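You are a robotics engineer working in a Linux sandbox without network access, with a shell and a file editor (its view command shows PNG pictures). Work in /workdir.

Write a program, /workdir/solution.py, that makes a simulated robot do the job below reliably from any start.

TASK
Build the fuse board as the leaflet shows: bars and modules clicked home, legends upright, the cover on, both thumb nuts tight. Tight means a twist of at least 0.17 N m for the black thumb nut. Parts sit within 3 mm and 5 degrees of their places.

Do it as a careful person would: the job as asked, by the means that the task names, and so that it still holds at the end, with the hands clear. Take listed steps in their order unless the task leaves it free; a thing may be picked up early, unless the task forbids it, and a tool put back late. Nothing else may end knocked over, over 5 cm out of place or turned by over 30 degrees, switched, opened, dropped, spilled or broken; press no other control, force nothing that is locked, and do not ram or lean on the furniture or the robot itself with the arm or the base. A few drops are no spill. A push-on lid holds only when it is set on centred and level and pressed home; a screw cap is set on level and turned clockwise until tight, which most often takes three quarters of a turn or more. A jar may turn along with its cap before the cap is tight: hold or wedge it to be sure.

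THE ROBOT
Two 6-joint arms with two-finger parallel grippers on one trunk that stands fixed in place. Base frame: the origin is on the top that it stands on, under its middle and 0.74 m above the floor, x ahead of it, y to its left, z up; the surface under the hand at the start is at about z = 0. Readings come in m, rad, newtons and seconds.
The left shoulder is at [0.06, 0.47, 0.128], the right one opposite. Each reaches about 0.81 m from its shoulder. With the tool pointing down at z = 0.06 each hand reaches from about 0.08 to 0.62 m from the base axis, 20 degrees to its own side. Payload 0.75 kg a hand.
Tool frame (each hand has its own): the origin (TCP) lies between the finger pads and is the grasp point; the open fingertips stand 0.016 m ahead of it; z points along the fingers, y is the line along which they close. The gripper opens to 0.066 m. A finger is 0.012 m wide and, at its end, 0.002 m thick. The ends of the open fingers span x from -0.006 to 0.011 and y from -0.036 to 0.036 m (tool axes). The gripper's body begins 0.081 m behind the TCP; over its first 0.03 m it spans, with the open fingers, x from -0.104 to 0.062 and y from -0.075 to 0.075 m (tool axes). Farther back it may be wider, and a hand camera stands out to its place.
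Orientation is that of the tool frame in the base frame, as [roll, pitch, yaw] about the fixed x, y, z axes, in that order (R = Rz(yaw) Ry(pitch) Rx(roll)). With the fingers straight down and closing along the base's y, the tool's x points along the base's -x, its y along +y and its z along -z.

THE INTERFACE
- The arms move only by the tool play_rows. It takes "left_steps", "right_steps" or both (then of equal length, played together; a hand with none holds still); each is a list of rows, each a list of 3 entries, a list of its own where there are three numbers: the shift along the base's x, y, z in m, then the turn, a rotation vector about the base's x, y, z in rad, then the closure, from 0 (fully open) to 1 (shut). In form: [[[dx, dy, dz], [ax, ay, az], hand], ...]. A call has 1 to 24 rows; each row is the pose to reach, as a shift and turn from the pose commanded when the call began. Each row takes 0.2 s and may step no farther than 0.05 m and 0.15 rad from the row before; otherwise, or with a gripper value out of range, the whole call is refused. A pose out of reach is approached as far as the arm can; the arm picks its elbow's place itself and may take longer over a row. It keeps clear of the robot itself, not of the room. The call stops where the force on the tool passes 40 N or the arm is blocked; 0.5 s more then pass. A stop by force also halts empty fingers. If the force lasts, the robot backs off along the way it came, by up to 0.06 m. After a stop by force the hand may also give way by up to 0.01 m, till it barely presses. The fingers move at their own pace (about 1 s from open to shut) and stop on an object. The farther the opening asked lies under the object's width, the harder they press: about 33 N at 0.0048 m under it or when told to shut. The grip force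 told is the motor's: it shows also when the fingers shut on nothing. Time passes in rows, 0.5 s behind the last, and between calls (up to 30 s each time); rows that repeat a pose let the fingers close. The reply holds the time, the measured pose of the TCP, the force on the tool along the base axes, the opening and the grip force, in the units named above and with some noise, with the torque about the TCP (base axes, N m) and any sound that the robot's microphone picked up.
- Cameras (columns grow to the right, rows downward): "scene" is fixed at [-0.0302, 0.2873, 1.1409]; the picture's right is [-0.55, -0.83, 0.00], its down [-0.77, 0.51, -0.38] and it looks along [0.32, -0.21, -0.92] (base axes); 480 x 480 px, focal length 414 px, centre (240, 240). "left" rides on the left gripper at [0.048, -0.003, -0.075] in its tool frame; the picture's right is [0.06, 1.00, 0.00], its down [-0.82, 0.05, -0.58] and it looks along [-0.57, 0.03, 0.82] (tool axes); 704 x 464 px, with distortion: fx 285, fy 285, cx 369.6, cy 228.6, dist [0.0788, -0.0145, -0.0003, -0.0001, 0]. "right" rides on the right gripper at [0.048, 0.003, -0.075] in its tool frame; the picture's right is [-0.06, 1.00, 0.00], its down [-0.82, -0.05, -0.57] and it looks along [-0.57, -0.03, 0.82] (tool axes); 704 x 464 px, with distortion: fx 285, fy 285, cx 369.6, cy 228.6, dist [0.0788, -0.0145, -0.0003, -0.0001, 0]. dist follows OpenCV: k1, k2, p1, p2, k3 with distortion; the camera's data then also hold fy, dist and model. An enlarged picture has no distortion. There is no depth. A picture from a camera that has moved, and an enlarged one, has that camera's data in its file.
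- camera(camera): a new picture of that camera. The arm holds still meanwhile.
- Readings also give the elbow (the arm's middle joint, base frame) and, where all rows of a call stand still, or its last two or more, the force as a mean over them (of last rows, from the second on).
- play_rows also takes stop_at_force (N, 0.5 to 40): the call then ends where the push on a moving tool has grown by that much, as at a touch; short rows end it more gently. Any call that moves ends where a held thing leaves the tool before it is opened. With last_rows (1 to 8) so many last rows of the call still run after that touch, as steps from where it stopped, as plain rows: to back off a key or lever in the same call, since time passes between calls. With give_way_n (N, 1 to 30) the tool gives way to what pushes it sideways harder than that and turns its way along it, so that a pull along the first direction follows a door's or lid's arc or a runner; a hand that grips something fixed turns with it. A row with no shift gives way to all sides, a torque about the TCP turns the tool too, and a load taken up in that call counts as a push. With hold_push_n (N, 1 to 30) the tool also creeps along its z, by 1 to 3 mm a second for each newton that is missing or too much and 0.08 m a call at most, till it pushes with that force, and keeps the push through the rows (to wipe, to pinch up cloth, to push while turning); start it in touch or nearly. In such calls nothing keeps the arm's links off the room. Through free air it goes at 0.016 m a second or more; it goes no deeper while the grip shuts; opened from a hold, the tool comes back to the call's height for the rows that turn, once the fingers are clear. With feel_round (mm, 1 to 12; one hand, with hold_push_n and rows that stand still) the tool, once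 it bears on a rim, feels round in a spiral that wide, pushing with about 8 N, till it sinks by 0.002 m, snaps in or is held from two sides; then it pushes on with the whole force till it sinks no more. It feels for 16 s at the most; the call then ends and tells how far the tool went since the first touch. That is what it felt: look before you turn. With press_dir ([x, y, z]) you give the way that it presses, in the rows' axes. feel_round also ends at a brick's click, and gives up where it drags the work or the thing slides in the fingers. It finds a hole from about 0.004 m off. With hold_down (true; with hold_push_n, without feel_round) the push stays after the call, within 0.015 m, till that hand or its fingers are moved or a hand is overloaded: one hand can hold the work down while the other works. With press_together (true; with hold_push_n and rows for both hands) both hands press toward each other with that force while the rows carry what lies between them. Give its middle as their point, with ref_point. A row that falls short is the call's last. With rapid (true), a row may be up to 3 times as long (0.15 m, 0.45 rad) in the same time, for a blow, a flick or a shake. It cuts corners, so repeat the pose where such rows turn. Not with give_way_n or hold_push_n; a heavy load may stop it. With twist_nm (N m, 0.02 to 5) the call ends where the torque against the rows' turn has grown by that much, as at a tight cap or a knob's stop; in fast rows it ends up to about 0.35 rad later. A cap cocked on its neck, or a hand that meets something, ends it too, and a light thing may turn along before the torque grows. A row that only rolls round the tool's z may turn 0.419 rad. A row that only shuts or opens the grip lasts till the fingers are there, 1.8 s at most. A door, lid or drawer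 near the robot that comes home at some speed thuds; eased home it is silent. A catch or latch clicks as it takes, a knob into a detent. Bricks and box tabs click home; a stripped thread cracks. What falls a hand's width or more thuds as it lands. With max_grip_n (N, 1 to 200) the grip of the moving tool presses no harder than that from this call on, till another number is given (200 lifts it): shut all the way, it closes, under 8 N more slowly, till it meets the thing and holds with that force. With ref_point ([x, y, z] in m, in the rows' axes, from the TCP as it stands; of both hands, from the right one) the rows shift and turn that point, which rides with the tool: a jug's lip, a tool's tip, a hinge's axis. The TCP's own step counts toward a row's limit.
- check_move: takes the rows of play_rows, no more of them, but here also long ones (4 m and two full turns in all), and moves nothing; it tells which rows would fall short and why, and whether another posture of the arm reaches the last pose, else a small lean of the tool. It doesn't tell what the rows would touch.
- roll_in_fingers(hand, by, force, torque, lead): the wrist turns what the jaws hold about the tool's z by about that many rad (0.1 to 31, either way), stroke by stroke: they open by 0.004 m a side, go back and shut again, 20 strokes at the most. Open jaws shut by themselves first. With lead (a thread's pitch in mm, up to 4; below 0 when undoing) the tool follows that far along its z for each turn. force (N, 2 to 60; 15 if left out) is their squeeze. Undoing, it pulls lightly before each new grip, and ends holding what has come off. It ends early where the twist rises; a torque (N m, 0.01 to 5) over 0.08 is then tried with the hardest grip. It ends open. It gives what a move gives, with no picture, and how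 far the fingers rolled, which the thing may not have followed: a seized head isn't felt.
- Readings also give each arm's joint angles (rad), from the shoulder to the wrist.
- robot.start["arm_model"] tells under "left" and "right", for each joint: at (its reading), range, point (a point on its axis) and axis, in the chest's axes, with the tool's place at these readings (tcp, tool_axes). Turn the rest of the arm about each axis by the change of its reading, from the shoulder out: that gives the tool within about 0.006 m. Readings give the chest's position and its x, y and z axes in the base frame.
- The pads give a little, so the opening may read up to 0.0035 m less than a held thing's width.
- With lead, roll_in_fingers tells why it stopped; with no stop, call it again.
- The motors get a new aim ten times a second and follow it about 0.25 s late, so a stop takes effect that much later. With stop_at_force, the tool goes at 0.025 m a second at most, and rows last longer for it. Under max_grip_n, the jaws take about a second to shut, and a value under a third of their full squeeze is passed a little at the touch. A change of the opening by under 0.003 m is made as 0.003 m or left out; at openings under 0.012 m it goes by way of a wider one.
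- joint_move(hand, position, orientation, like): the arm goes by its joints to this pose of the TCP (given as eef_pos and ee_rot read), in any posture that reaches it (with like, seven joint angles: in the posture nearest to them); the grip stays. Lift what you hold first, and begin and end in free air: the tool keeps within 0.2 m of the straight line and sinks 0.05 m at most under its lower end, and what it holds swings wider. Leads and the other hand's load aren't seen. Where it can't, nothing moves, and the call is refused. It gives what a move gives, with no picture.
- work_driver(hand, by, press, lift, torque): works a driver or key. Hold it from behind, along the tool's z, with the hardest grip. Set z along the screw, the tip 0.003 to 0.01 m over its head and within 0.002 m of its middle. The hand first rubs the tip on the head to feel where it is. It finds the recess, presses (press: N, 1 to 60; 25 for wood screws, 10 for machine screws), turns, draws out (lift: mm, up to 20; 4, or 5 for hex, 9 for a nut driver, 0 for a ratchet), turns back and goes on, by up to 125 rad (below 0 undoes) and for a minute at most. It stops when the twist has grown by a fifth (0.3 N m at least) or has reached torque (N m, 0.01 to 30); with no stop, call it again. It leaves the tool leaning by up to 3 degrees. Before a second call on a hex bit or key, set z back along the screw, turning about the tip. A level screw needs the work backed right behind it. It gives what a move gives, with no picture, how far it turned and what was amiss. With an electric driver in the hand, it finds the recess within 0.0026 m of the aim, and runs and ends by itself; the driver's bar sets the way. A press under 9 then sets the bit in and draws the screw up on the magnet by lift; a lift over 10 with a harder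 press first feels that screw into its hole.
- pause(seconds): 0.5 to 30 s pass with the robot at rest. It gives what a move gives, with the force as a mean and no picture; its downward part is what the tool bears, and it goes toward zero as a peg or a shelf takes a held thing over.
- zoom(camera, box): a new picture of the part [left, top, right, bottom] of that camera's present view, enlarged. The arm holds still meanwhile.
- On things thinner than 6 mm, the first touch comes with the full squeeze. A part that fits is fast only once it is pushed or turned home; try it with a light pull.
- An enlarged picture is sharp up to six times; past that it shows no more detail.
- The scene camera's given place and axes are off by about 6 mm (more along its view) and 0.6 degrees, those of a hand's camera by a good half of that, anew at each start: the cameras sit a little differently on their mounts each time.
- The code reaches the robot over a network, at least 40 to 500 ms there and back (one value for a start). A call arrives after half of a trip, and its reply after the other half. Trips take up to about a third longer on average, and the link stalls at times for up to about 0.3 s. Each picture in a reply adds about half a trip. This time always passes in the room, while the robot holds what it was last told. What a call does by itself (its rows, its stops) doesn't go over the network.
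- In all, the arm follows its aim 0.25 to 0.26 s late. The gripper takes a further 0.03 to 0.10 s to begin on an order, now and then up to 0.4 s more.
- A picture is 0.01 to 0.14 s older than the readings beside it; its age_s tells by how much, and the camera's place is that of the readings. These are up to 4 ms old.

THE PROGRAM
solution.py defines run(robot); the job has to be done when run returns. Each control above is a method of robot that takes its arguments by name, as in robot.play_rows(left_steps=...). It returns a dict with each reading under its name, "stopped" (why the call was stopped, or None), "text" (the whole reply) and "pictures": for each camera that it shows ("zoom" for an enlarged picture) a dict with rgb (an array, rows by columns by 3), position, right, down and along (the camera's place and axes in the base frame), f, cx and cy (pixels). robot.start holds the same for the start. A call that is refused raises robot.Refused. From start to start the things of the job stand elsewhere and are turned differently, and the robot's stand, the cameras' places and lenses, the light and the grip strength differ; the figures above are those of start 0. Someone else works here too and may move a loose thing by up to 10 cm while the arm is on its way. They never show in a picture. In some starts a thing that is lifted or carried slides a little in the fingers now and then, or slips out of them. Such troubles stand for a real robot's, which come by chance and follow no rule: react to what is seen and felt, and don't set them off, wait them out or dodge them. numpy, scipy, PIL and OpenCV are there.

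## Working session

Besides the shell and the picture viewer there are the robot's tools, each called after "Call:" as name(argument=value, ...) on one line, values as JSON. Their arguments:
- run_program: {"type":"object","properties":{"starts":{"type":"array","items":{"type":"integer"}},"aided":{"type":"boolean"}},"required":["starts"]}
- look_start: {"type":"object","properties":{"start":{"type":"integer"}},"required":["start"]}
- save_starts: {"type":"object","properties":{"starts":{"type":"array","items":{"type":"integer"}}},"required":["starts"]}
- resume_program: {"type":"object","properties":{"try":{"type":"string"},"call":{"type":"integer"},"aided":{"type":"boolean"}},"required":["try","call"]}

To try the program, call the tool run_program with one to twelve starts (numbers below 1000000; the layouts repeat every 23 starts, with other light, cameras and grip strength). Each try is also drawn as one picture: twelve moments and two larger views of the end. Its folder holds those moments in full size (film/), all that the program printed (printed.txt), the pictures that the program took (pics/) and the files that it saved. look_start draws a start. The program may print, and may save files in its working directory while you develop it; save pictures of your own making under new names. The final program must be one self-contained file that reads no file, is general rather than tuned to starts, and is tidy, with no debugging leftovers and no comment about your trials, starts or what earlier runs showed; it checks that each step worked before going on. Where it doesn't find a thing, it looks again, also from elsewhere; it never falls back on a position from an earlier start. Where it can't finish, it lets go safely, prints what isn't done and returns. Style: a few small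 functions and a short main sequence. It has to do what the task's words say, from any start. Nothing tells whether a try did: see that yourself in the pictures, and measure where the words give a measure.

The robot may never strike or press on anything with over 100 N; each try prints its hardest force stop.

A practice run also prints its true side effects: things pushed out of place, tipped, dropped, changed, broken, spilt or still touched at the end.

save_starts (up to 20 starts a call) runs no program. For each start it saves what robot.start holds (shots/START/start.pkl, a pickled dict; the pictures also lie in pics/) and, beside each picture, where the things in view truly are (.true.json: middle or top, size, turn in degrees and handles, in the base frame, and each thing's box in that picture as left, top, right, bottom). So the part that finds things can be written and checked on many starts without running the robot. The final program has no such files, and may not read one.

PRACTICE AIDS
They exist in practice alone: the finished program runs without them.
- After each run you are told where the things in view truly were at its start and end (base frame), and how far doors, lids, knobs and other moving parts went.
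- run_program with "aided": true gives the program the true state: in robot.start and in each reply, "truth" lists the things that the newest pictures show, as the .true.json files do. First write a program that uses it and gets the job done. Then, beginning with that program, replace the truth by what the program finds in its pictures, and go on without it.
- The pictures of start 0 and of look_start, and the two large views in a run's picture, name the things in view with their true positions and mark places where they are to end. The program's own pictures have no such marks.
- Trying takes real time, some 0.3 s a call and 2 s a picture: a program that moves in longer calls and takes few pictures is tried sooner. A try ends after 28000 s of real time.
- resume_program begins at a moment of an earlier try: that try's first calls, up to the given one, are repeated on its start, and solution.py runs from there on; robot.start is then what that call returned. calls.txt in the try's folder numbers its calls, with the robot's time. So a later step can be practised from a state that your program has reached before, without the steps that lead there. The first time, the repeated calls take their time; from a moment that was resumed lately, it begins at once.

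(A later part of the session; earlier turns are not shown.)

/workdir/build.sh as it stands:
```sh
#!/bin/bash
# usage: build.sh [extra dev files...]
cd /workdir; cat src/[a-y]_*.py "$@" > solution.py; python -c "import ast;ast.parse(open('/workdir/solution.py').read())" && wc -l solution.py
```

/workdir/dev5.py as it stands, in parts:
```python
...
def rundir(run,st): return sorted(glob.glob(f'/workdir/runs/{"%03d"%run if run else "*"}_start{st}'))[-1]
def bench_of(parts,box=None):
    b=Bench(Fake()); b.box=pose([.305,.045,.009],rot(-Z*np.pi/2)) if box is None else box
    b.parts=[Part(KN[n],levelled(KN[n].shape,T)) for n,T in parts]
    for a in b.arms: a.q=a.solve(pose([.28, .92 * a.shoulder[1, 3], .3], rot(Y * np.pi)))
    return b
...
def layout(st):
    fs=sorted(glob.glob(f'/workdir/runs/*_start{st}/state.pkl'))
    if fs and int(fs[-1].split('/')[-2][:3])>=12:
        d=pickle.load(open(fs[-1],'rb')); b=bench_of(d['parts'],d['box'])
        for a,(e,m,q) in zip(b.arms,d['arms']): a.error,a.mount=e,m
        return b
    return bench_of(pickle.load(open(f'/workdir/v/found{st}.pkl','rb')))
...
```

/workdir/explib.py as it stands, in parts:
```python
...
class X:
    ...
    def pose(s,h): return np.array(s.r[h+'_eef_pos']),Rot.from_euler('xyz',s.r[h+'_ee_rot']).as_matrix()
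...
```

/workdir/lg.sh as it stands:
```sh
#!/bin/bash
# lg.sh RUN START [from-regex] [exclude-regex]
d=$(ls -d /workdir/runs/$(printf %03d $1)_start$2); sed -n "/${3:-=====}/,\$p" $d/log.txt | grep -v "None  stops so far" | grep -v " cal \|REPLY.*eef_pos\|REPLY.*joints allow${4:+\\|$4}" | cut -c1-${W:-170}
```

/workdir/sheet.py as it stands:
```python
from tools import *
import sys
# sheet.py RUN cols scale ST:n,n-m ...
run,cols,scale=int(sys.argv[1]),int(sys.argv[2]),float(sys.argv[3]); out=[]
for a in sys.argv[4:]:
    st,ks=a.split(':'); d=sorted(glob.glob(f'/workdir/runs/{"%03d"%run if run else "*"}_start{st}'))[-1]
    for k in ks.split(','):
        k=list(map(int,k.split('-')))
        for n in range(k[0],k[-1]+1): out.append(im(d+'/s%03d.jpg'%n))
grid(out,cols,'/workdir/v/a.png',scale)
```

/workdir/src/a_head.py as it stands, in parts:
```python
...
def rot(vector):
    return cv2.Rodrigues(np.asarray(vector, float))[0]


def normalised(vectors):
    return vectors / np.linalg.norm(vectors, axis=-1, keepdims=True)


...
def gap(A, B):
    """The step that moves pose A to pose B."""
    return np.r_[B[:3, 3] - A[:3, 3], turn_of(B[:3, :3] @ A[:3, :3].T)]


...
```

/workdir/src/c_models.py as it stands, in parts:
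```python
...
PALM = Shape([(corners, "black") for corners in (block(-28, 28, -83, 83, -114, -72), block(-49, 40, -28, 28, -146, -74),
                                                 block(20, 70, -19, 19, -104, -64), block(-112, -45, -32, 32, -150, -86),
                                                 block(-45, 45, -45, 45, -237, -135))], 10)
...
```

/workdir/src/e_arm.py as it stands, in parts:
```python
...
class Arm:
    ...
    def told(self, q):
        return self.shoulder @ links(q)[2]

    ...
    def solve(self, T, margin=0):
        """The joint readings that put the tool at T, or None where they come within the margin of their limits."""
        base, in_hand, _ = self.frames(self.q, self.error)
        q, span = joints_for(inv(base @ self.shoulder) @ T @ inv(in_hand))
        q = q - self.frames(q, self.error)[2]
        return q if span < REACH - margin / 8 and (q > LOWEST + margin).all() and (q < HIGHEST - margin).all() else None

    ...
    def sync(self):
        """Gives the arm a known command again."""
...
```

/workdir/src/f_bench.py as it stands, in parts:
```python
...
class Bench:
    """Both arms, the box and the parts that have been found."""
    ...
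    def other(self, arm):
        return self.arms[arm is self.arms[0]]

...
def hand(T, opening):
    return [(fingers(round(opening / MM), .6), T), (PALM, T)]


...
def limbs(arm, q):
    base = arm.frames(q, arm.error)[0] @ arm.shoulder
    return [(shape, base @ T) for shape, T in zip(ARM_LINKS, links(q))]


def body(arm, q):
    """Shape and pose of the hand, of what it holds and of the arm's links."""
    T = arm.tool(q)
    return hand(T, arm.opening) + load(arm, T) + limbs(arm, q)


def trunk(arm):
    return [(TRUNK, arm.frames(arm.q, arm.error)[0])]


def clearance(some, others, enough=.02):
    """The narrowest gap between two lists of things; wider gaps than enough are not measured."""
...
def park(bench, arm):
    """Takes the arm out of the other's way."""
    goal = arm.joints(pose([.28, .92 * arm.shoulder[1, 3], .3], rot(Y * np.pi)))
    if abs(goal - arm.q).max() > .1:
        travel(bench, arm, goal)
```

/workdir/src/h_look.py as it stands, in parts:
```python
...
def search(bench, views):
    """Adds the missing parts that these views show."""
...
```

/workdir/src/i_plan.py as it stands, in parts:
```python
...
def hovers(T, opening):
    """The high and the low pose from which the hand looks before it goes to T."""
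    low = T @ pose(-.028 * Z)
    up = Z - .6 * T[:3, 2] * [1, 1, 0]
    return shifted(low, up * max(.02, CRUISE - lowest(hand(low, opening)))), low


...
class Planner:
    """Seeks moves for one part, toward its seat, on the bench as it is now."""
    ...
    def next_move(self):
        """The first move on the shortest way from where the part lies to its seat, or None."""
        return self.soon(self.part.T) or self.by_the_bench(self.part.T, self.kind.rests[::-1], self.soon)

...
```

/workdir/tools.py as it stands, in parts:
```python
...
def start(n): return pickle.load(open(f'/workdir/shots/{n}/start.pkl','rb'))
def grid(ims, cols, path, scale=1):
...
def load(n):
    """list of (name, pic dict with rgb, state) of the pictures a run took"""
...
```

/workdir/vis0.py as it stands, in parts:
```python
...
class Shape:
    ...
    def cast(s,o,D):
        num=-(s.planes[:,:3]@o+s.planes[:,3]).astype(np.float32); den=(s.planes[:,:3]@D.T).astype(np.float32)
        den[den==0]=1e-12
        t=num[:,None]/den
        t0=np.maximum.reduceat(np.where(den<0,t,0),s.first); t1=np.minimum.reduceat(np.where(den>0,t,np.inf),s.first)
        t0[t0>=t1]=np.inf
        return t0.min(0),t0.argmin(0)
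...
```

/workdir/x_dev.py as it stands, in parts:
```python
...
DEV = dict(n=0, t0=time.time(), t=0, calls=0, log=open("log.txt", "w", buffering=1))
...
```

```bash
cd /workdir; export OMP_NUM_THREADS=1; grep -h "out of reach\|robot's body" runs/01[89]*/log.txt | sed 's/.*REPLY//' | sed 's/row [0-9]*//g; s/short by.*//' | sort | uniq -c | sort -rn | head; echo; grep -c "out of reach" runs/01[89]*/log.txt; echo; sed -n '/===== 19/,$p' runs/019_start5/log.txt | head -22 | cut -c1-330; grep -n "c41[0-5] " runs/019_start5/log.txt | cut -c1-250
```

```text
     10  play_rows None  right hand out of reach, approached as far as the arm can:  (: the arm would meet the robot's body; 
      7  play_rows None  right hand out of reach, approached as far as the arm can:  (: joint 5 at its end (1 is at the shoulder); 
      1  play_rows None  left hand out of reach, approached as far as the arm can:  (: the arm would meet the robot's body; 

runs/018_start0/log.txt:0
runs/018_start2/log.txt:0
runs/018_start20/log.txt:0
runs/018_start7/log.txt:0
runs/019_start0/log.txt:0
runs/019_start1/log.txt:0
runs/019_start2/log.txt:0
runs/019_start20/log.txt:0
runs/019_start3/log.txt:0
runs/019_start4/log.txt:0
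runs/019_start5/log.txt:18
runs/019_start6/log.txt:0

 1791 c710 ===== 19 thumb nut 3291
 1791 c710 pick thumb nut right 0.00 [-2.0 3.5 10.0] [0.00 -0.00 -1.0] 0.04
 1803 c713 #200 part thumb nut 0.64 0.91 [-0.30 -0.35 -1.6 0.25 0.23 -4.5]
 1807 c715 REPLY play_rows stopped in row 5 (right hand): the force on the tool passed its limit at 59 N (the readings are from after the stop); the commanded pose is now the measured one  
 1807 c715 SETBACK the right arm was stopped: stopped in row 5 (right hand): the force on the tool passed its limit at 59 N (the readings are from after the stop); the commanded pose is now the measured one
 1810 c718 pick thumb nut right 0.00 [-3.5 2.0 10.0] [-0.00 0.00 -1.0] 0.04
 1817 c720 #201 part thumb nut 0.62 0.88 [-0.03 -1.2 -0.90 -0.12 0.11 -0.21]
 1820 c722 #202 part thumb nut 0.62 0.88 [0.60 0.47 1.2 -0.22 -0.63 -1.3]
 1824 c724 at grasp [-17.8 23.1 -2.5 4.6 0.27 0.05]
 1825 c725 width 21.1 25.0
 1830 c727 cal right 0.44 [-0.16 0.79 -0.64 0.11 0.01 -0.32]
 1830 c727 #203 load thumb nut 0.08 [-0.89 0.00 -1.2 -0.10 -1.1 0.25]
 1830 c727 #204 load thumb nut 0.58 [-8.0 -0.27 -3.4 0.17 0.88 -1.1]
 1833 c728 cal right 0.40 [0.67 0.26 -0.08 0.23 -0.18 -0.01]
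 1833 c728 #205 load thumb nut 0.61 [0.20 0.03 -0.27 -0.04 0.13 -1.7]
 1835 c729 above [-22.8 28.0 -15.3 1.9 -1.1 3.9]
 1838 c730 peck [7.0 24.1 -11.0] [-23.3 -5.9 -11.0 0.27 3.4 3.8] [0.30 7.0 8.4]
 1846 c735 cal right 0.45 [-0.13 0.41 -0.22 -0.01 0.23 -0.20]
 1846 c735 #206 part thumb nut 0.05 0.04 [4.3 4.4 1.5 1.5 -3.2 -6.0]
 1846 c735 #207 part thumb nut 0.06 0.03 [-1.9 7.8 1.1 5.5 -3.0 4.4]
 1846 c735 SETBACK the thumb nut is not where it was
 1850 c738 cal right 0.54 [0.51 -0.10 -0.44 0.44 0.23 -0.43]
432:  945 c410 width 44.0 45.0
433:  951 c412 cal right 0.43 [1.1 -1.1 0.01 -0.23 -0.16 -0.26]
434:  951 c412 #125 load black breaker 0.52 [-0.25 0.80 -1.0 -0.82 0.23 -0.08]
435:  954 c413 REPLY play_rows stopped in row 7 (right hand): the force on the tool passed its limit at 46 N (the readings are from after the stop); the commanded pose is now the measured one  
436:  954 c413 SETBACK the right arm was stopped: stopped in row 7 (right hand): the force on the tool passed its limit at 46 N (the readings are from after the stop); the commanded pose is now the measured one
```

```bash
cd /workdir; export OMP_NUM_THREADS=1; grep "out of reach" runs/019_start5/log.txt | cut -c1-330 | sed 's/REPLY play_rows None//; s/out of reach, approached as far as the arm can//' | head -20; cat > t56.py <<'E'
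from dev5 import *
M=pickle.load(open(rundir(19,5)+'/moves.pkl','rb')); b=bench_of([]); A={a.side:a for a in b.arms}
for m in M:
    if 'aims' in m and (563<m['c']<586 or 410<m['c']<416 or m['c'] in (724,729)):
        a=A[m['side']]; T=a.told(m['q']); Ta=a.told(m['aims'][-1])
        print(m['c'],m['side'],m['q'],m['aims'][-1],T[:3,3],T[:3,2],'palm-trunk %.3f %.3f'%(clearance([(PALM,T)],trunk(a),.2),clearance([(PALM,T)],limbs(a,m['q'])[:1],.2)),'fingers %.3f'%clearance(hand(T,.06)[:1],trunk(a),.2))
for st in (0,1,2,3,4,5,6,20):
    M=[m for m in pickle.load(open(rundir(19,st)+'/moves.pkl','rb')) if 'bias' in m]
    print(st,abs(np.array([m['bias'] for m in M])).max((0,1))*1e3)
E
python t56.py
```

```text
 1252 c567   right hand : row 6 (row 6: the arm would meet the robot's body; short by 0.004 m and 0.0 rad)
 1254 c568   right hand : row 5 (row 5: the arm would meet the robot's body; short by 0.006 m and 0.0 rad)
 1266 c575   right hand : row 2 (row 2: joint 5 at its end (1 is at the shoulder); short by 0.004 m and 0.0 rad)
 1267 c576   right hand : row 1 (row 1: joint 5 at its end (1 is at the shoulder); short by 0.025 m and 0.035 rad)
 1270 c579   right hand : row 1 (row 1: joint 5 at its end (1 is at the shoulder); short by 0.043 m and 0.035 rad)
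 1277 c582   right hand : row 8 (row 8: the arm would meet the robot's body; short by 0.012 m and 0.0 rad)
 1279 c583   right hand : row 3 (row 3: the arm would meet the robot's body; short by 0.006 m and 0.0 rad)
 1302 c594   right hand : row 11 (row 11: the arm would meet the robot's body; short by 0.007 m and 0.0 rad)
 1324 c605   right hand : row 12 (row 12: the arm would meet the robot's body; short by 0.008 m and 0.0 rad)
 1327 c606   right hand : row 7 (row 7: the arm would meet the robot's body; short by 0.004 m and 0.0 rad)
 1336 c612   right hand : row 2 (row 2: joint 5 at its end (1 is at the shoulder); short by 0.017 m and 0.0 rad)
 1347 c616   right hand : row 8 (row 8: the arm would meet the robot's body; short by 0.006 m and 0.0 rad)
 1358 c623   right hand : row 2 (row 2: joint 5 at its end (1 is at the shoulder); short by 0.036 m and 0.035 rad)
 1365 c626   right hand : row 12 (row 12: the arm would meet the robot's body; short by 0.004 m and 0.0 rad)
 1367 c627   right hand : row 4 (row 4: the arm would meet the robot's body; short by 0.004 m and 0.0 rad)
 1378 c634   right hand : row 2 (row 2: joint 5 at its end (1 is at the shoulder); short by 0.03 m and 0.035 rad)
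 1379 c635   right hand : row 1 (row 1: joint 5 at its end (1 is at the shoulder); short by 0.009 m and 0.035 rad)
 2338 c889   left hand : row 13 (row 13: the arm would meet the robot's body; short by 0.018 m and 0.035 rad)Traceback (most recent call last):
  File "/workdir/t56.py", line 2, in <module>
    M=pickle.load(open(rundir(19,5)+'/moves.pkl','rb')); b=bench_of([]); A={a.side:a for a in b.arms}
                  ~~~~^^^^^^^^^^^^^^^^^^^^^^^^^^^^^^^^
FileNotFoundError: [Errno 2] No such file or directory: '/workdir/runs/019_start5/moves.pkl'
```

```bash
cd /workdir; export OMP_NUM_THREADS=1; ls runs/019_start*/moves.pkl; ls runs/019_start5 | grep -v "^s[0-9]" | tr '\n' ' '; sed -n '563,572p' runs/019_start5/calls.txt | cut -c1-200; cat > t56.py <<'E'
from dev5 import *
for st in (0,1,2,3,4,5,6,20):
    out=[]
    for k in (5,10,16,19):
        d=pickle.load(open(rundir(19,st)+'/st%02d.pkl'%k,'rb')); out.append(abs(np.array([a['bias'] for a in d['arms']])).max((0,1))*1e3)
    print(st,*[o.round() for o in out])
d=pickle.load(open(rundir(19,5)+'/st16.pkl','rb')); b=bench_of([(n,T) for n,T,s in d['parts']],d['box'])
for p,(n,T,s) in zip(b.parts,d['parts']): p.seated=s
for a,e in zip(b.arms,d['arms']): a.error,a.mount=e['error'],e['mount']
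kind=KN['grey blank']; p=[p for p in b.parts if p.kind is kind][0]; m=Planner(b,p,b.box@kind.seats[0]).next_move(); a=m.pick.arm
T=p.T@m.pick.grasp.G
for P in (*hovers(T,.06),T):
    q=a.solve(P); print(q,P[:3,3],P[:3,0],P[:3,2],'palm-trunk %.3f palm-upper %.3f'%(clearance([(PALM,P)],trunk(a),.2),clearance([(PALM,P)],limbs(a,q)[:1],.2)),'fingers %.3f'%clearance(hand(P,.06)[:1],trunk(a),.2),'fore %.3f'%clearance(limbs(a,q)[1:],trunk(a),.2))
E
python t56.py
```

```text
runs/019_start4/moves.pkl
calls.txt log.txt printed.txt solution.py state.pkl 563 1032.0 s zoom
564 1033.3 s play_rows
565 1035.1 s play_rows
566 1036.1 s play_rows
567 1037.0 s play_rows
568 1038.8 s play_rows
569 1041.3 s play_rows
570 1042.3 s play_rows
571 1043.4 s play_rows
572 1045.0 s play_rowsTraceback (most recent call last):
  File "/workdir/t56.py", line 5, in <module>
    d=pickle.load(open(rundir(19,st)+'/st%02d.pkl'%k,'rb')); out.append(abs(np.array([a['bias'] for a in d['arms']])).max((0,1))*1e3)
                  ~~~~^^^^^^^^^^^^^^^^^^^^^^^^^^^^^^^^^^^^
FileNotFoundError: [Errno 2] No such file or directory: '/workdir/runs/019_start0/st05.pkl'
```

```bash
cd /workdir; for d in runs/019_start*; do echo $d $(ls $d | wc -l) $(ls $d/*.pkl | wc -l) $(ls $d/*.jpg | wc -l) $(ls $d/st[0-9]*.pkl 2>/dev/null | wc -l) $(du -sm $d | cut -f1); done; ls runs/019_start5 | tail -8;  ls runs/019_start5/s*.pkl | tail -3; cat runs/019_start5/printed.txt
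```

```text
runs/019_start0 389 193 192 0 88
runs/019_start1 342 167 171 0 90
runs/019_start2 364 179 181 0 89
runs/019_start20 523 260 259 0 133
runs/019_start3 396 182 210 0 98
runs/019_start4 324 161 159 0 75
runs/019_start5 597 285 308 0 157
runs/019_start6 323 148 171 0 80
s306.jpg
s306.pkl
s307.jpg
s307.pkl
s308.jpg
s308.pkl
solution.py
state.pkl
runs/019_start5/s307.pkl
runs/019_start5/s308.pkl
runs/019_start5/state.pkl
++++++++++++++++-++- 4102
```

```bash
cd /workdir; export OMP_NUM_THREADS=1; cat > t56.py <<'E'
from dev5 import *
M=[m for m in pickle.load(open(rundir(19,4)+'/moves.pkl','rb')) if 'bias' in m]
print(abs(np.array([m['bias'] for m in M])).max((0,1))*1e3)
b=layout(5)
kind=KN['grey blank']; p=[p for p in b.parts if p.kind is kind][0]; b.parts=[p]; m=Planner(b,p,b.box@kind.seats[0]).next_move(); a=m.pick.arm
T=p.T@m.pick.grasp.G
for P in (*hovers(T,.06),T):
    q=a.solve(P); print(q,P[:3,3],P[:3,0],P[:3,2],'palm-trunk %.3f palm-upper %.3f'%(clearance([(PALM,P)],trunk(a),.2),clearance([(PALM,P)],limbs(a,q)[:1],.2)),'fingers %.3f'%clearance(hand(P,.06)[:1],trunk(a),.2),'fore %.3f'%clearance(limbs(a,q)[1:],trunk(a),.2))
q=a.solve(hovers(T,.06)[1]); th=body(a,q)+trunk(a)
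out=[]
for eye in ([.2,-1.5,.25],[.25,-.45,1.5],[1.2,-.5,.3]):
    eye=np.array(eye); z=normalised(np.array([.18,-.45,.2])-eye); x=normalised(np.cross(z,Z if abs(z[2])<.9 else X)); y=np.cross(z,x)
    g=np.mgrid[-.3:.3:400j,-.3:.3:400j].reshape(2,-1).T; rays=normalised(z+g[:,1:]*x+g[:,:1]*y); far,_,idx=cast(eye,rays,th)
    a_=(np.array([[200,0,0],[0,200,0],[0,0,200],[200,200,0],[150,150,150],[255,255,255]])[idx]*np.clip(2-np.nan_to_num(far,posinf=0)[:,None],0,1)).reshape(400,400,3).astype(np.uint8); out.append(a_)
out.append(cv2.resize(start(5)['pictures']['scene']['rgb'],(400,400)))
grid(out,4,'v/a.png')
E
python t56.py
```

```text
[6.99 7.84 9.49 4.88 6.75 6.84]
[-0.85 -0.27  2.41  0.49  1.56  0.62] [ 0.21 -0.51  0.12] [0.08 0.75 0.65] [ 0.04  0.65 -0.76] palm-trunk 0.034 palm-upper 0.015 fingers 0.044 fore 0.104
[-0.74 -0.09  2.6   0.59  1.2   0.5 ] [ 0.21 -0.48  0.04] [0.08 0.75 0.65] [ 0.04  0.65 -0.76] palm-trunk 0.021 palm-upper -0.002 fingers 0.001 fore 0.070
[-0.67 -0.03  2.66  0.67  1.09  0.46] [ 0.21 -0.46  0.02] [0.08 0.75 0.65] [ 0.04  0.65 -0.76] palm-trunk 0.015 palm-upper 0.009 fingers -0.009 fore 0.067
```

View /workdir/v/a.png

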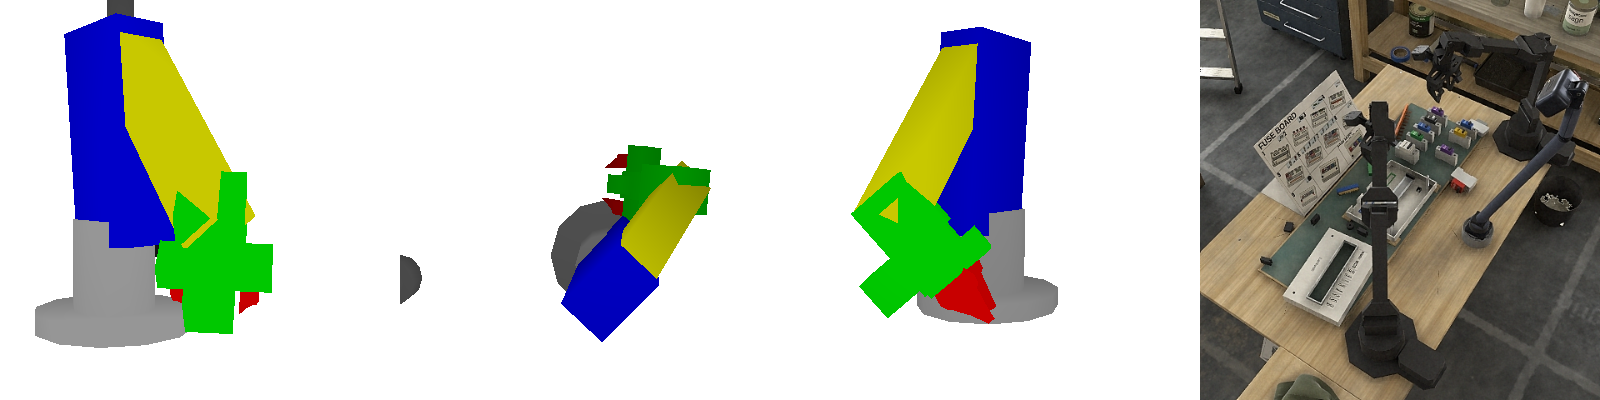

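```bash
cd /workdir; export OMP_NUM_THREADS=1; cp -r src src_019; cat > x_self.py <<'E'
def run(robot):
    bench, rng, out = Bench(robot), np.random.default_rng(1), []
    DEV['bench'] = bench
    for arm in bench.arms[::-1]:
        park(bench, bench.other(arm)); arm.sync()
        T0 = arm.told(arm.aim); s = np.sign(arm.shoulder[1, 3]); n = 0
        while n < (420 if s < 0 else 120):
            own = n % 3 > 0
            a = rng.uniform(-.5, 1.7) if own else rng.uniform(-1.2, .8)
            c = np.array([.06, .47 * s, 0]) if own else np.zeros(3)
            u = np.array([np.cos(a), -s * np.sin(a), 0])
            R = rot(rot(Z * rng.uniform(0, 6.3)) @ X * rng.uniform(0, 1.0)) @ rot(Z * rng.uniform(0, 6.3)) @ rot(Y * np.pi)
            z = rng.choice([rng.uniform(.02, .06), rng.uniform(.02, .2)])
            qs = [arm.solve(pose(c + u * r + z * Z, R), .05) for r in np.arange(.26 if own else .2, .04, -.012)]
            qs = list(itertools.takewhile(lambda q: q is not None, qs))
            if len(qs) < 6: continue
            path = [arm.aim + (qs[0] - arm.aim) * k / 5 for k in range(1, 5)] + qs
            steps = [gap(T0, arm.told(q)) for q in path]
            try: text = robot.check_move(**{arm.side + "_steps": [[x[:3].tolist(), x[3:].tolist(), 0.] for x in steps]})["text"]
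            except robot.Refused as e: text = "REFUSED " + str(e)
            out.append((arm.side, np.array(path), text)); n += 1
    pickle.dump(out, open("self.pkl", "wb"))
E
./build.sh x_dev.py x_self.py
```

```text
1881 solution.py
```

Call:
run_program(starts=[5])

```text
start 5: the program ran to its end; ended at 154 s after 544 calls; force stops 0; side effects: none; picture: runs/020_start5/film.png
truly, at the start (base frame, m): slide-in grommet middle [0.538, 0.311, 0.006], turned 115.0 degrees; slide-in grommet middle [0.507, 0.455, 0.021], turned 15.0 degrees; slide-in grommet middle [0.315, 0.203, 0.021], turned 3.0 degrees; slide-in grommet middle [0.475, 0.247, 0.021], turned -90.0 degrees; orange busbar middle [0.471, -0.286, 0.021], turned 106.0 degrees; fuse board cover middle [0.297, 0.381, 0.033], turned 96.0 degrees; blue neutral bar middle [0.459, 0.085, 0.016], turned -128.0 degrees; green earth bar middle [0.452, -0.047, 0.016], turned -52.0 degrees; red main switch middle [0.146, -0.152, 0.022], turned 175.0 degrees; white trip switch middle [0.37, -0.155, 0.047], turned -90.0 degrees; black breaker middle [0.37, -0.318, 0.047], turned -90.0 degrees; purple breaker middle [0.245, -0.22, 0.047], turned -90.0 degrees; purple breaker middle [0.37, -0.367, 0.047], turned -90.0 degrees; yellow breaker middle [0.245, -0.318, 0.047], turned -90.0 degrees; blue breaker middle [0.37, -0.269, 0.047], turned -90.0 degrees; blue breaker middle [0.245, -0.367, 0.047], turned -90.0 degrees
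truly, at the end (base frame, m): slide-in grommet middle [0.538, 0.311, 0.006], turned 115.0 degrees; slide-in grommet middle [0.507, 0.455, 0.021], turned 15.0 degrees; slide-in grommet middle [0.315, 0.203, 0.021], turned 3.0 degrees; orange busbar middle [0.471, -0.286, 0.021], turned 106.0 degrees; fuse board cover middle [0.297, 0.381, 0.033], turned 96.0 degrees; blue neutral bar middle [0.459, 0.085, 0.016], turned -128.0 degrees; green earth bar middle [0.452, -0.047, 0.016], turned -52.0 degrees; red main switch middle [0.146, -0.152, 0.022], turned 175.0 degrees; white trip switch middle [0.37, -0.155, 0.047], turned -90.0 degrees; black breaker middle [0.37, -0.318, 0.047], turned -90.0 degrees; purple breaker middle [0.245, -0.22, 0.047], turned -90.0 degrees; purple breaker middle [0.37, -0.367, 0.047], turned -90.0 degrees; yellow breaker middle [0.245, -0.318, 0.047], turned -90.0 degrees; blue breaker middle [0.37, -0.269, 0.047], turned -90.0 degrees; blue breaker middle [0.245, -0.367, 0.047], turned -90.0 degrees; green breaker middle [0.37, -0.22, 0.047], turned -90.0 degrees
```

```bash
cd /workdir; export OMP_NUM_THREADS=1; cat > t57.py <<'E'
from dev5 import *
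import re,collections
D=pickle.load(open(rundir(20,5)+'/self.pkl','rb')); b=bench_of([]); A={a.side:a for a in b.arms}
print(collections.Counter(re.sub(r'[\d.]+','N',t)[:150] for _,_,t in D).most_common(6)); print(D[1][2][:900])
E
python t57.py
```

```text
[('every row is in reach', 50), ("right hand would fall short: row N, N, N (row N: the arm would meet the robot's body; short by N m and N rad; no clear posture reaches the last pose f", 47), ("right hand would fall short: row N, N, N, N, N, N, N, N, N (row N: the arm would meet the robot's body; short by N m and N rad; no clear posture reach", 45), ("right hand would fall short: row N, N, N, N, N, N, N, N, N, N (row N: the arm would meet the robot's body; short by N m and N rad; no clear posture re", 39), ("right hand would fall short: row N, N, N, N, N, N, N (row N: the arm would meet the robot's body; short by N m and N rad; no clear posture reaches the", 28), ("right hand would fall short: row N, N, N, N, N, N, N, N (row N: the arm would meet the robot's body; short by N m and N rad; no clear posture reaches ", 27)]
right hand would fall short: row 14, 15, 16, 17, 18, 19, 20, 21, 22, 23 (row 14: the arm would meet the robot's body; short by 0.007 m and 0.0 rad; no clear posture reaches the last pose from here)
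```

```bash
cd /workdir; export OMP_NUM_THREADS=1; cat > t57.py <<'E'
from dev5 import *
import re,collections
D=pickle.load(open(rundir(20,5)+'/self.pkl','rb')); b=bench_of([]); A={a.side:a for a in b.arms}
rows=[]
for side,path,t in D:
    m=re.search(r"\(row (\d+): the arm would meet",t)
    if not m or int(m[1])<6: continue
    a=A[side]; q=path[int(m[1])-1]; T=a.told(q); L=limbs(a,q); F=hand(T,.066)[:1]; P=[(PALM,T)]
    own=abs(T[1,3])>.25
    rows.append([own,clearance(F,trunk(a),.2),clearance(P,trunk(a),.2),clearance(P,L[:1],.2),clearance(F,L[:1],.2),clearance(L[1:],trunk(a),.2),*T[:3,3],*q])
R=np.array(rows); pickle.dump(R,open('v/self.pkl','wb'))
for own in (1,0):
    r=R[R[:,0]==own]; m=r[:,1:6].min(1); print(own,len(r),np.percentile(m,[0,10,50,75,90,95,100])*1e3, np.percentile(r[:,1:3].min(1),[0,10,50,75,90,95,100])*1e3)
    for x in r[np.argsort(-m)[:12]]: print((x[1:9]*1e3).round(),x[9:])
E
python t57.py
```

```text
1 304 [-44.82 -33.75  -7.77   2.26   7.6   12.05  21.66] [-44.82 -25.32  -1.6    7.3   13.53  16.1   36.27]
[  22.   60.   30.   27.  115.  196. -504.   53.] [-0.53  0.21  2.31  0.2   1.58  0.47]
[  20.   54.   31.   24.  113.  176. -391.   54.] [ 0.72  0.13  2.32 -0.08  1.53 -2.19]
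[ 18.  53.  31.  24. 111. 161. 373.  40.] [-0.95  0.16  2.34  0.13  1.47 -1.94]
[ 17.  23.  19.  47.  46. 272. 397.  46.] [-1.06 -0.18  2.77  1.15  0.96  0.42]
[  36.   59.   30.   16.  114.  178. -419.  104.] [ 0.06  0.    2.33  0.22  1.73 -0.55]
[  17.   17.   16.   75.   46.  143. -288.   42.] [ 1.11 -0.54  2.79  0.05  0.55  1.49]
[  16.   58.   35.   28.  113.  134. -351.   32.] [0.77 0.24 2.33 0.17 1.49 1.54]
[ 32.  45.  23.  16. 102. 204. 518.  71.] [ 0.71 -0.02  2.38 -0.29  1.49  1.96]
[ 15.  47.  31.  24. 111. 189. 389.  50.] [-0.69  0.03  2.36  0.1   1.41 -2.2 ]
[  15.   69.   41.   23.  119.  192. -423.   54.] [0.23 0.24 2.27 0.08 1.62 0.93]
[ 20.  51.  23.  14.  98. 193. 513.  58.] [-0.18  0.09  2.41  0.34  1.51  0.4 ]
[  13.   46.   28.   16.  108.  200. -459.   42.] [ 0.39  0.13  2.38 -0.22  1.46 -0.73]
0 117 [-40.07 -27.65 -22.39 -13.95  -5.53  -2.17   2.46] [-40.07 -27.24 -21.12 -13.11  -4.95  -2.     2.46]
[  2.  20. 147. 121. 112.  30.  74.  63.] [-1.25  0.33  1.97 -0.97  1.17  1.8 ]
[ -0.   7. 103. 200.  76.  37. -57.  72.] [1.38 0.17 2.03 0.76 0.81 0.27]
[ -1.  55.  57. 186.  95.  29.  75.  27.] [-1.39  0.22  2.48 -2.2   0.69  0.34]
[ -1.  18. 112. 200.  47.  57. -56.  50.] [1.47 0.2  1.97 0.32 0.75 2.75]
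[ -1.  24. 123. 200.  89.  92.   0.  22.] [1.31 0.36 1.98 1.05 0.55 1.79]
[ -1.  -2. 166. 200.  72.  68.   3.  46.] [1.39 0.55 1.45 0.41 1.25 1.56]
[ -2.   5.  97. 200.  44.  38. -56.  36.] [1.46 0.23 2.02 0.55 0.7  2.46]
[ -3.  13. 126. 200.  94.  55.  -9.  50.] [1.3  0.39 1.84 0.94 0.93 0.68]
[ -4.   5. 137. 200.  70.  92.   5.  31.] [ 1.36  0.43  1.72  0.5   0.84 -0.83]
[ -5.  -3. 132. 200.  44.  67. -12.  48.] [1.45 0.45 1.56 0.26 1.13 2.07]
[ -5.   6. 118. 200.  89.  78.  19.  51.] [-1.35  0.42  1.65 -0.48  1.1   0.71]
[ -5.  13. 114. 200.  90.  77. -21.  21.] [1.34 0.31 2.05 0.99 0.54 2.93]
```

```bash
cd /workdir; export OMP_NUM_THREADS=1; W=150 ./lg.sh 19 20 "===== 5" "above\|force\|load" | sed -n '1,/===== 6/p' | head -70;  for s in 4 6; do grep -B6 -A5 "not where it was" runs/019_start$s/log.txt | grep -v " cal " | cut -c1-150; done
```

```text
  791 c300 ===== 5 green earth bar 1407
  804 c303 => green earth bar [433.4 15.2 19.4] [-0.01 0.98 -0.18] 0.31 956.1 0.74
  804 c303 #126 search
  804 c303 pick green earth bar right 21.8 [-28.0 4.0 12.0] [0.34 -0.94 0.00] 0.03
  823 c306 #127 part green earth bar 0.42 0.86 [1.1 -0.80 -2.1 -1.1 -7.8 0.27]
  823 c306 SETBACK the hand has no room at the green earth bar
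  827 c308 pick green earth bar right 10.0 [-28.0 4.0 12.0] [0.17 -0.98 0.00] 0.03
  832 c309 #128 part green earth bar 0.39 0.85 [-0.41 -0.22 1.8 0.75 5.0 -0.11]
  832 c309 #129 part green earth bar 0.38 0.85 [-0.41 -0.22 1.8 0.57 4.8 -0.17]
  832 c309 SETBACK the hand has no room at the green earth bar
  836 c311 pick green earth bar right 20.2 [-28.0 4.0 12.0] [0.34 -0.94 0.00] 0.03
  840 c312 #130 part green earth bar 0.41 0.87 [0.52 -0.12 -0.99 -0.36 -4.1 -0.12]
  840 c312 SETBACK the hand has no room at the green earth bar
  844 c314 pick green earth bar right 10.0 [-28.0 4.0 12.0] [0.17 -0.98 0.00] 0.03
  849 c315 #131 part green earth bar 0.42 0.86 [-0.52 -0.23 1.6 0.40 4.1 0.10]
  849 c315 SETBACK the hand has no room at the green earth bar
  853 c317 pick green earth bar right 19.8 [-28.0 4.0 12.0] [0.34 -0.94 0.00] 0.03
  857 c318 #132 part green earth bar 0.42 0.86 [-0.20 -0.56 0.79 0.19 2.5 -0.06]
  862 c320 #133 part green earth bar 0.40 0.86 [0.66 0.45 -2.4 -0.14 -4.7 0.17]
  862 c320 #134 part green earth bar 0.40 0.85 [0.65 0.45 -2.4 -0.12 -4.7 0.17]
  867 c322 at grasp [2.5 0.25 0.51 0.21 -0.00 -0.18]
  868 c323 width 22.9 24.0
  870 c324 hand over [295.7 25.2 133.9] [12.0 0.00 15.0] [-0.17 0.00 -0.98]
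  872 c325 REPLY play_rows stopped in row 1 (right hand): the held thing left the tool; the commanded pose is now the measured one  
  872 c325 SETBACK the right arm was stopped: stopped in row 1 (right hand): the held thing left the tool; the commanded pose is now the measured one
  892 c333 => green earth bar [434.6 8.5 18.3] [-0.02 0.99 -0.15] 0.34 958.8 0.75
  892 c333 #137 search
  892 c333 pick green earth bar right 20.7 [-28.0 4.0 12.0] [0.34 -0.94 0.00] 0.03
  910 c335 #138 part green earth bar 0.38 0.87 [0.89 -0.64 -1.5 -0.12 -5.4 0.31]
  910 c335 #139 part green earth bar 0.38 0.87 [1.0 -0.56 -1.8 -0.22 -6.8 0.28]
  910 c335 SETBACK the hand has no room at the green earth bar
  914 c337 pick green earth bar left 30.0 [-28.0 4.0 12.0] [-0.50 -0.87 0.00] 0.03
  930 c339 #140 part green earth bar 0.28 0.72 [-0.01 0.34 1.5 0.71 2.0 -0.17]
  930 c339 #141 part green earth bar 0.28 0.71 [-0.13 -0.23 1.6 2.0 1.8 -0.12]
  935 c341 #142 part green earth bar 0.36 0.58 [0.47 0.70 0.42 -0.24 0.33 -0.04]
  935 c341 #143 part green earth bar 0.36 0.57 [0.46 0.71 0.44 -0.25 0.37 -0.04]
  939 c343 at grasp [0.08 -0.66 0.69 -0.13 0.13 0.40]
  941 c344 width 22.9 24.0
  943 c345 set down [459.7 68.0 16.0] 30.0
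  949 c348 down [0.09 0.61 -1.0 0.10 0.26 0.06]
  954 c351 pick green earth bar left 20.0 [28.0 4.0 12.0] [-0.34 -0.94 0.00] 0.04
  967 c353 #145 part green earth bar 0.41 0.84 [-1.4 0.53 1.1 0.73 4.5 0.26]
  972 c355 #146 part green earth bar 0.47 0.83 [-0.10 0.15 -2.5 -0.61 3.5 0.19]
  975 c356 at grasp [0.88 -0.73 0.97 -0.18 -0.04 0.00]
  976 c357 width 23.7 24.0
  978 c358 hand over [251.8 36.6 129.4] [-12.0 0.00 15.0] [0.00 0.00 -1.0]
  995 c363 #149 part green earth bar 0.52 0.41 [-3.4 -0.60 2.9 -5.8 2.7 -2.1]
  995 c363 #150 part green earth bar 0.52 0.41 [-3.5 -0.61 2.9 -5.8 2.7 -2.1]
  998 c364 #151 part green earth bar 0.52 0.39 [0.33 0.35 -0.34 0.29 -0.08 -0.20]
  998 c364 #152 part green earth bar 0.52 0.39 [0.33 0.35 -0.34 0.30 -0.09 -0.20]
 1003 c366 at grasp [1.5 1.0 0.84 0.10 -0.27 -0.13]
 1005 c367 width 12.9 14.0
 1034 c377 peck [1.4 0.68 2.1] [0.57 1.4 2.1 0.22 -0.23 0.14] [2.0 2.4 10.8]
 1038 c379 pushed 16 [0.66 0.67 1.9 0.30 -0.42 0.06] False
 1040 c380 REPLY play_rows None snap 
 1041 c381 pushed 24 [1.0 1.2 0.79 0.39 -0.49 0.06] True
 1046 c384 ===== 6 busbar 1783
  298 c106 pick blue neutral bar left 0.00 [12.0 0.00 13.0] [0.00 0.00 -1.0] 0.03
  308 c108 #42 part blue neutral bar 0.53 0.51 [2.4 -0.96 2.1 2.9 0.07 0.11]
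  308 c108 #43 part blue neutral bar 0.53 0.51 [2.5 -0.97 2.0 2.9 -0.08 0.09]
  313 c110 #44 part blue neutral bar 0.04 0.10 [3.6 0.41 -1.5 -2.2 -0.15 -1.2]
  313 c110 #45 part blue neutral bar 0.09 0.17 [5.1 10.0 2.7 -11.0 -0.77 0.90]
  313 c110 SETBACK the blue neutral bar is not where it was
  327 c115 => blue neutral bar [475.8 162.2 10.5] [0.02 0.03 1.00] 0.41 301.8 0.51
  327 c115 #48 search
  383 c174 peck [0.13 0.22 -11.1] [-0.19 0.12 -11.1 0.17 -0.09 0.02] [0.00 1.6 8.8]
  386 c176 force [0.90 1.6 15.8]
  387 c177 pushed 10 [0.39 0.40 0.80 -0.03 -0.13 -0.02]
  391 c180 #67 part busbar 0.46 0.23 [0.21 0.60 0.60 0.24 0.50 0.05]
  391 c180 #68 part busbar 0.46 0.23 [0.21 0.60 0.60 0.24 0.50 0.05]
  391 c180 SETBACK the busbar is not where it was
  409 c186 => busbar [248.7 39.1 13.0] [0.00 0.00 1.00] 0.43 1725.3 0.88
  409 c186 #71 search
  409 c186 pick busbar left 0.00 [0.00 0.00 14.0] [0.00 0.00 -1.0] 0.02
  420 c188 #72 part busbar 0.43 0.78 [-0.18 -0.12 0.35 0.70 0.31 0.04]
  424 c190 #73 part busbar 0.45 0.25 [0.03 0.13 0.13 0.16 -0.00 -0.02]
  424 c190 #74 part busbar 0.45 0.25 [0.03 0.13 0.13 0.16 -0.00 -0.02]
  424 c190 SETBACK the busbar is not where it was
  435 c195 => busbar [248.7 39.1 12.7] [-0.00 0.01 1.00] 0.44 1580.5 0.84
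  435 c195 #77 search
```

```bash
cd /workdir; export OMP_NUM_THREADS=1; python sheet.py 19 3 0.85 20:127,128,133 4:43,44,48 6:67,72,73
```

```text
(no output)
```

View /workdir/v/a.png

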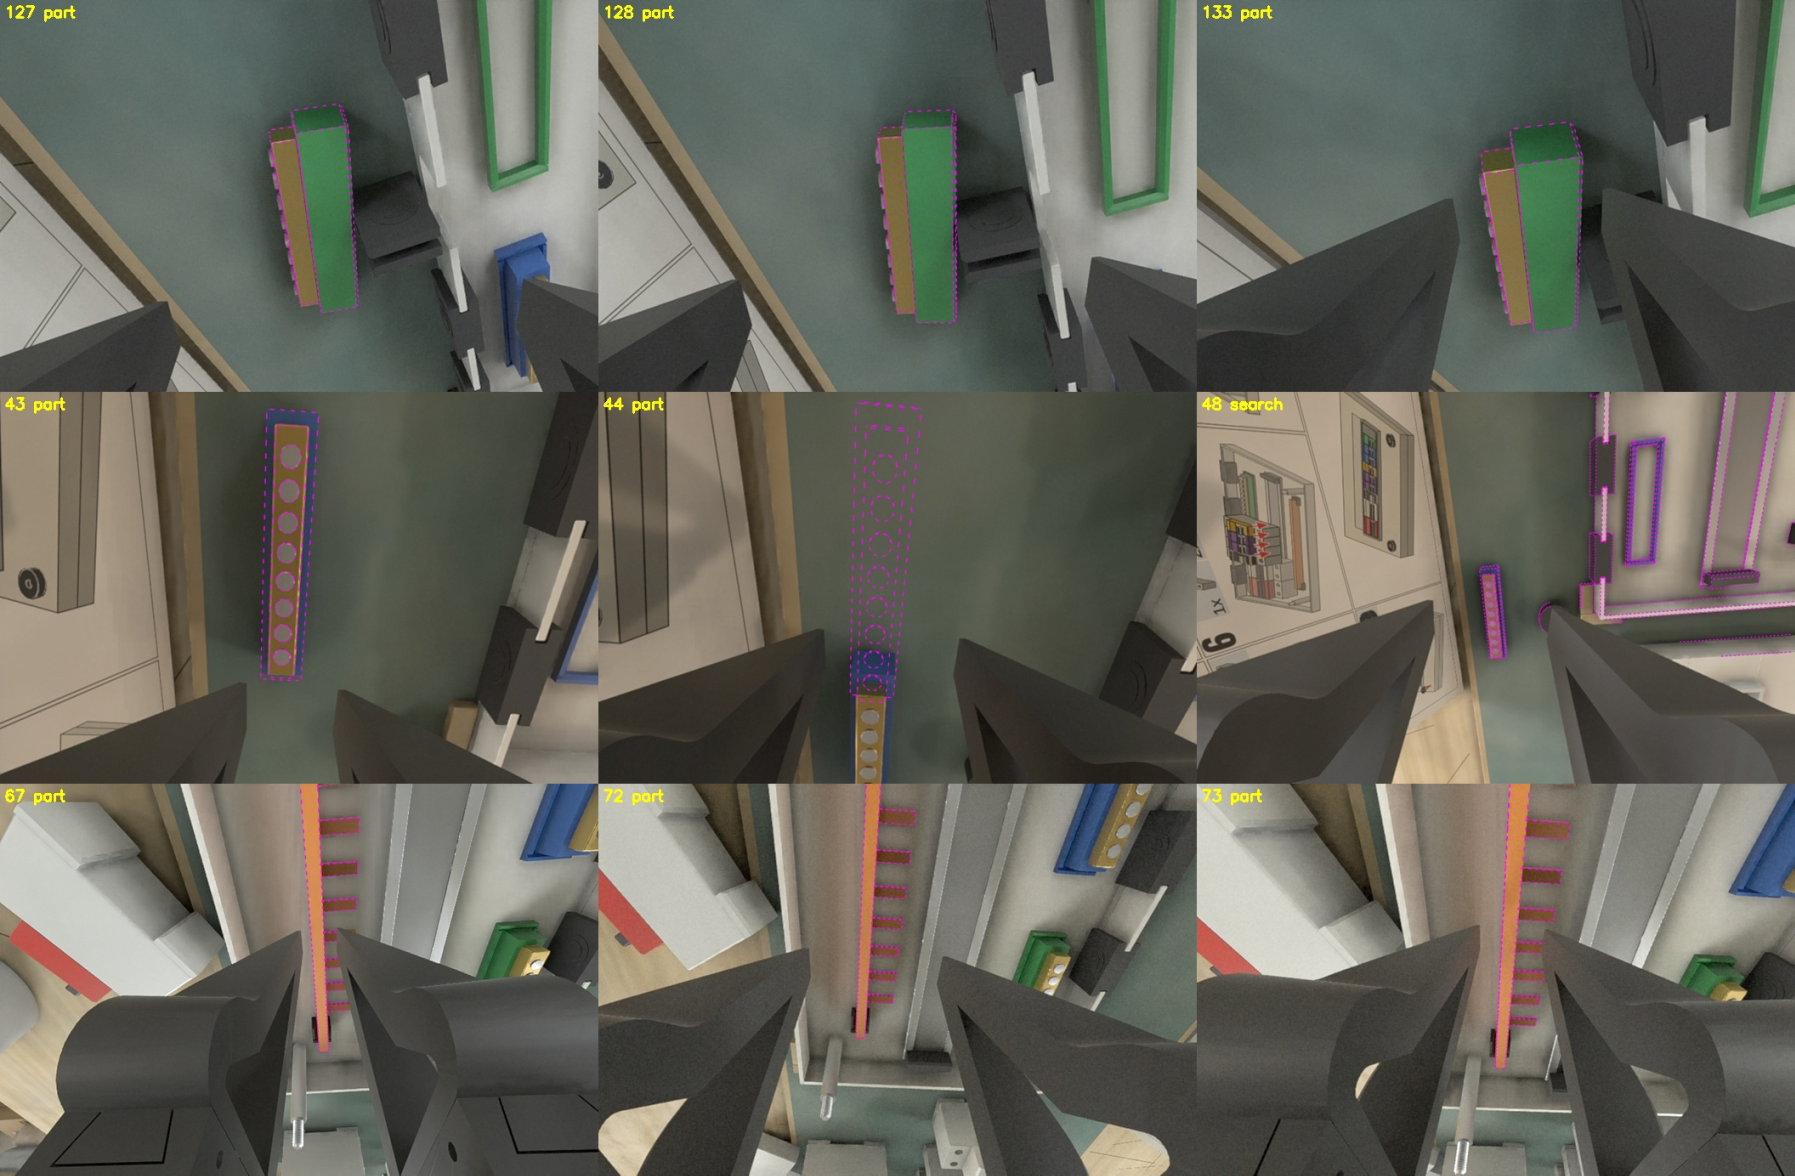

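```bash
cd /workdir; export OMP_NUM_THREADS=1; sed -n '420,452p' runs/019_start5/log.txt | cut -c1-170; grep -h "SETBACK" runs/019*/log.txt | sed 's/.*SETBACK//; s/row [0-9]*//; s/(the readings.*//' | sort | uniq -c | sort -rn; python sheet.py 19 3 0.85 5:123-128
```

```text
  923 c399 force [-2.4 -4.6 17.7]
  924 c400 pushed 16 [0.08 2.5 2.3 0.69 0.25 -0.49] False
  927 c401 REPLY play_rows None snap 
  927 c401 force [-2.1 -3.5 21.2]
  928 c402 pushed 24 [0.97 1.2 -0.74 0.21 0.30 -0.25] True
  932 c405 ===== 9 black breaker 1838
  932 c405 pick black breaker right 20.0 [3.5 0.00 57.5] [-0.34 0.00 -0.94] 0.06
  936 c406 cal right 0.49 [-0.12 -1.0 -0.16 -0.05 -0.03 -0.11]
  936 c406 #123 part black breaker 0.65 0.88 [-0.41 -0.72 -2.8 -0.33 -0.04 -0.53]
  940 c408 cal right 0.44 [-0.78 -1.3 -0.86 -0.04 0.15 -0.12]
  940 c408 #124 part black breaker 0.63 0.89 [-0.44 -1.4 -0.13 -0.31 -0.00 -0.18]
  943 c409 at grasp [0.11 -0.81 -0.74 0.06 -0.18 0.06]
  945 c410 width 44.0 45.0
  951 c412 cal right 0.43 [1.1 -1.1 0.01 -0.23 -0.16 -0.26]
  951 c412 #125 load black breaker 0.52 [-0.25 0.80 -1.0 -0.82 0.23 -0.08]
  954 c413 REPLY play_rows stopped in row 7 (right hand): the force on the tool passed its limit at 46 N (the readings are from after the stop); the commanded pose is now
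  954 c413 SETBACK the right arm was stopped: stopped in row 7 (right hand): the force on the tool passed its limit at 46 N (the readings are from after the stop); the co
  958 c417 set down [124.0 68.0 0.00] 20.2
  961 c418 #126 load black breaker 0.42 [10.0 0.07 -3.8 0.15 11.1 0.59]
  961 c418 #127 load black breaker 0.43 [10.0 0.07 -3.8 0.15 11.1 0.60]
  965 c420 down [1.3 1.8 -0.33 0.09 0.32 -0.79]
  969 c423 pick black breaker left 0.00 [3.5 0.00 57.5] [0.00 0.00 -1.0] 0.06
  980 c426 cal left 0.52 [0.32 -0.82 0.66 0.27 0.56 -0.28]
  980 c426 #128 part black breaker 0.48 0.53 [-3.7 0.65 0.45 0.44 0.45 -1.00]
  980 c426 #129 part black breaker 0.48 0.53 [-3.7 0.81 0.46 0.61 0.54 -1.0]
  984 c428 cal left 0.54 [0.36 -0.21 0.08 0.18 0.38 -0.10]
  984 c428 #130 part black breaker 0.47 0.51 [-0.25 -0.03 0.27 0.41 0.50 0.04]
  984 c428 #131 part black breaker 0.47 0.51 [-0.25 -0.03 0.27 0.41 0.50 0.04]
  987 c430 at grasp [1.3 2.3 -1.9 0.35 0.07 -0.21]
  989 c431 width 44.0 45.0
  994 c433 cal left 0.43 [-0.68 -1.8 -0.12 -0.02 0.00 -0.28]
  994 c433 #132 load black breaker 0.52 [-1.5 -0.69 -1.9 0.77 0.41 0.08]
  996 c434 cal left 0.42 [0.05 -0.41 -1.5 0.09 0.14 -0.12]
     15  the grommet is not home
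      6  the fingers missed the grey blank
      5  the hand has no room at the green earth bar
      3  the right arm was stopped: stopped in  (right hand): the held thing left the tool; the commanded pose is now the measured one
      3  the grommet can be neither taken nor shoved
      2  the thumb nut is not where it was
      2  the thumb nut can be neither taken nor shoved
      2  the left arm was stopped: stopped in  (left hand): the held thing left the tool; the commanded pose is now the measured one
      2  the hand has no room at the thumb nut
      2  the hand has no room at the grommet
      2  the fingers missed the grommet
      2  the busbar is not where it was
      1  the right arm was stopped: stopped in  (right hand): the force on the tool passed its limit at 59 N 
      1  the right arm was stopped: stopped in  (right hand): the force on the tool passed its limit at 46 N 
      1  the right arm does not reach there
      1  the grommet lies badly in the hand
      1  the grommet is not where it was
      1  the blue neutral bar is not where it was
      1  no free way for the left arm
```

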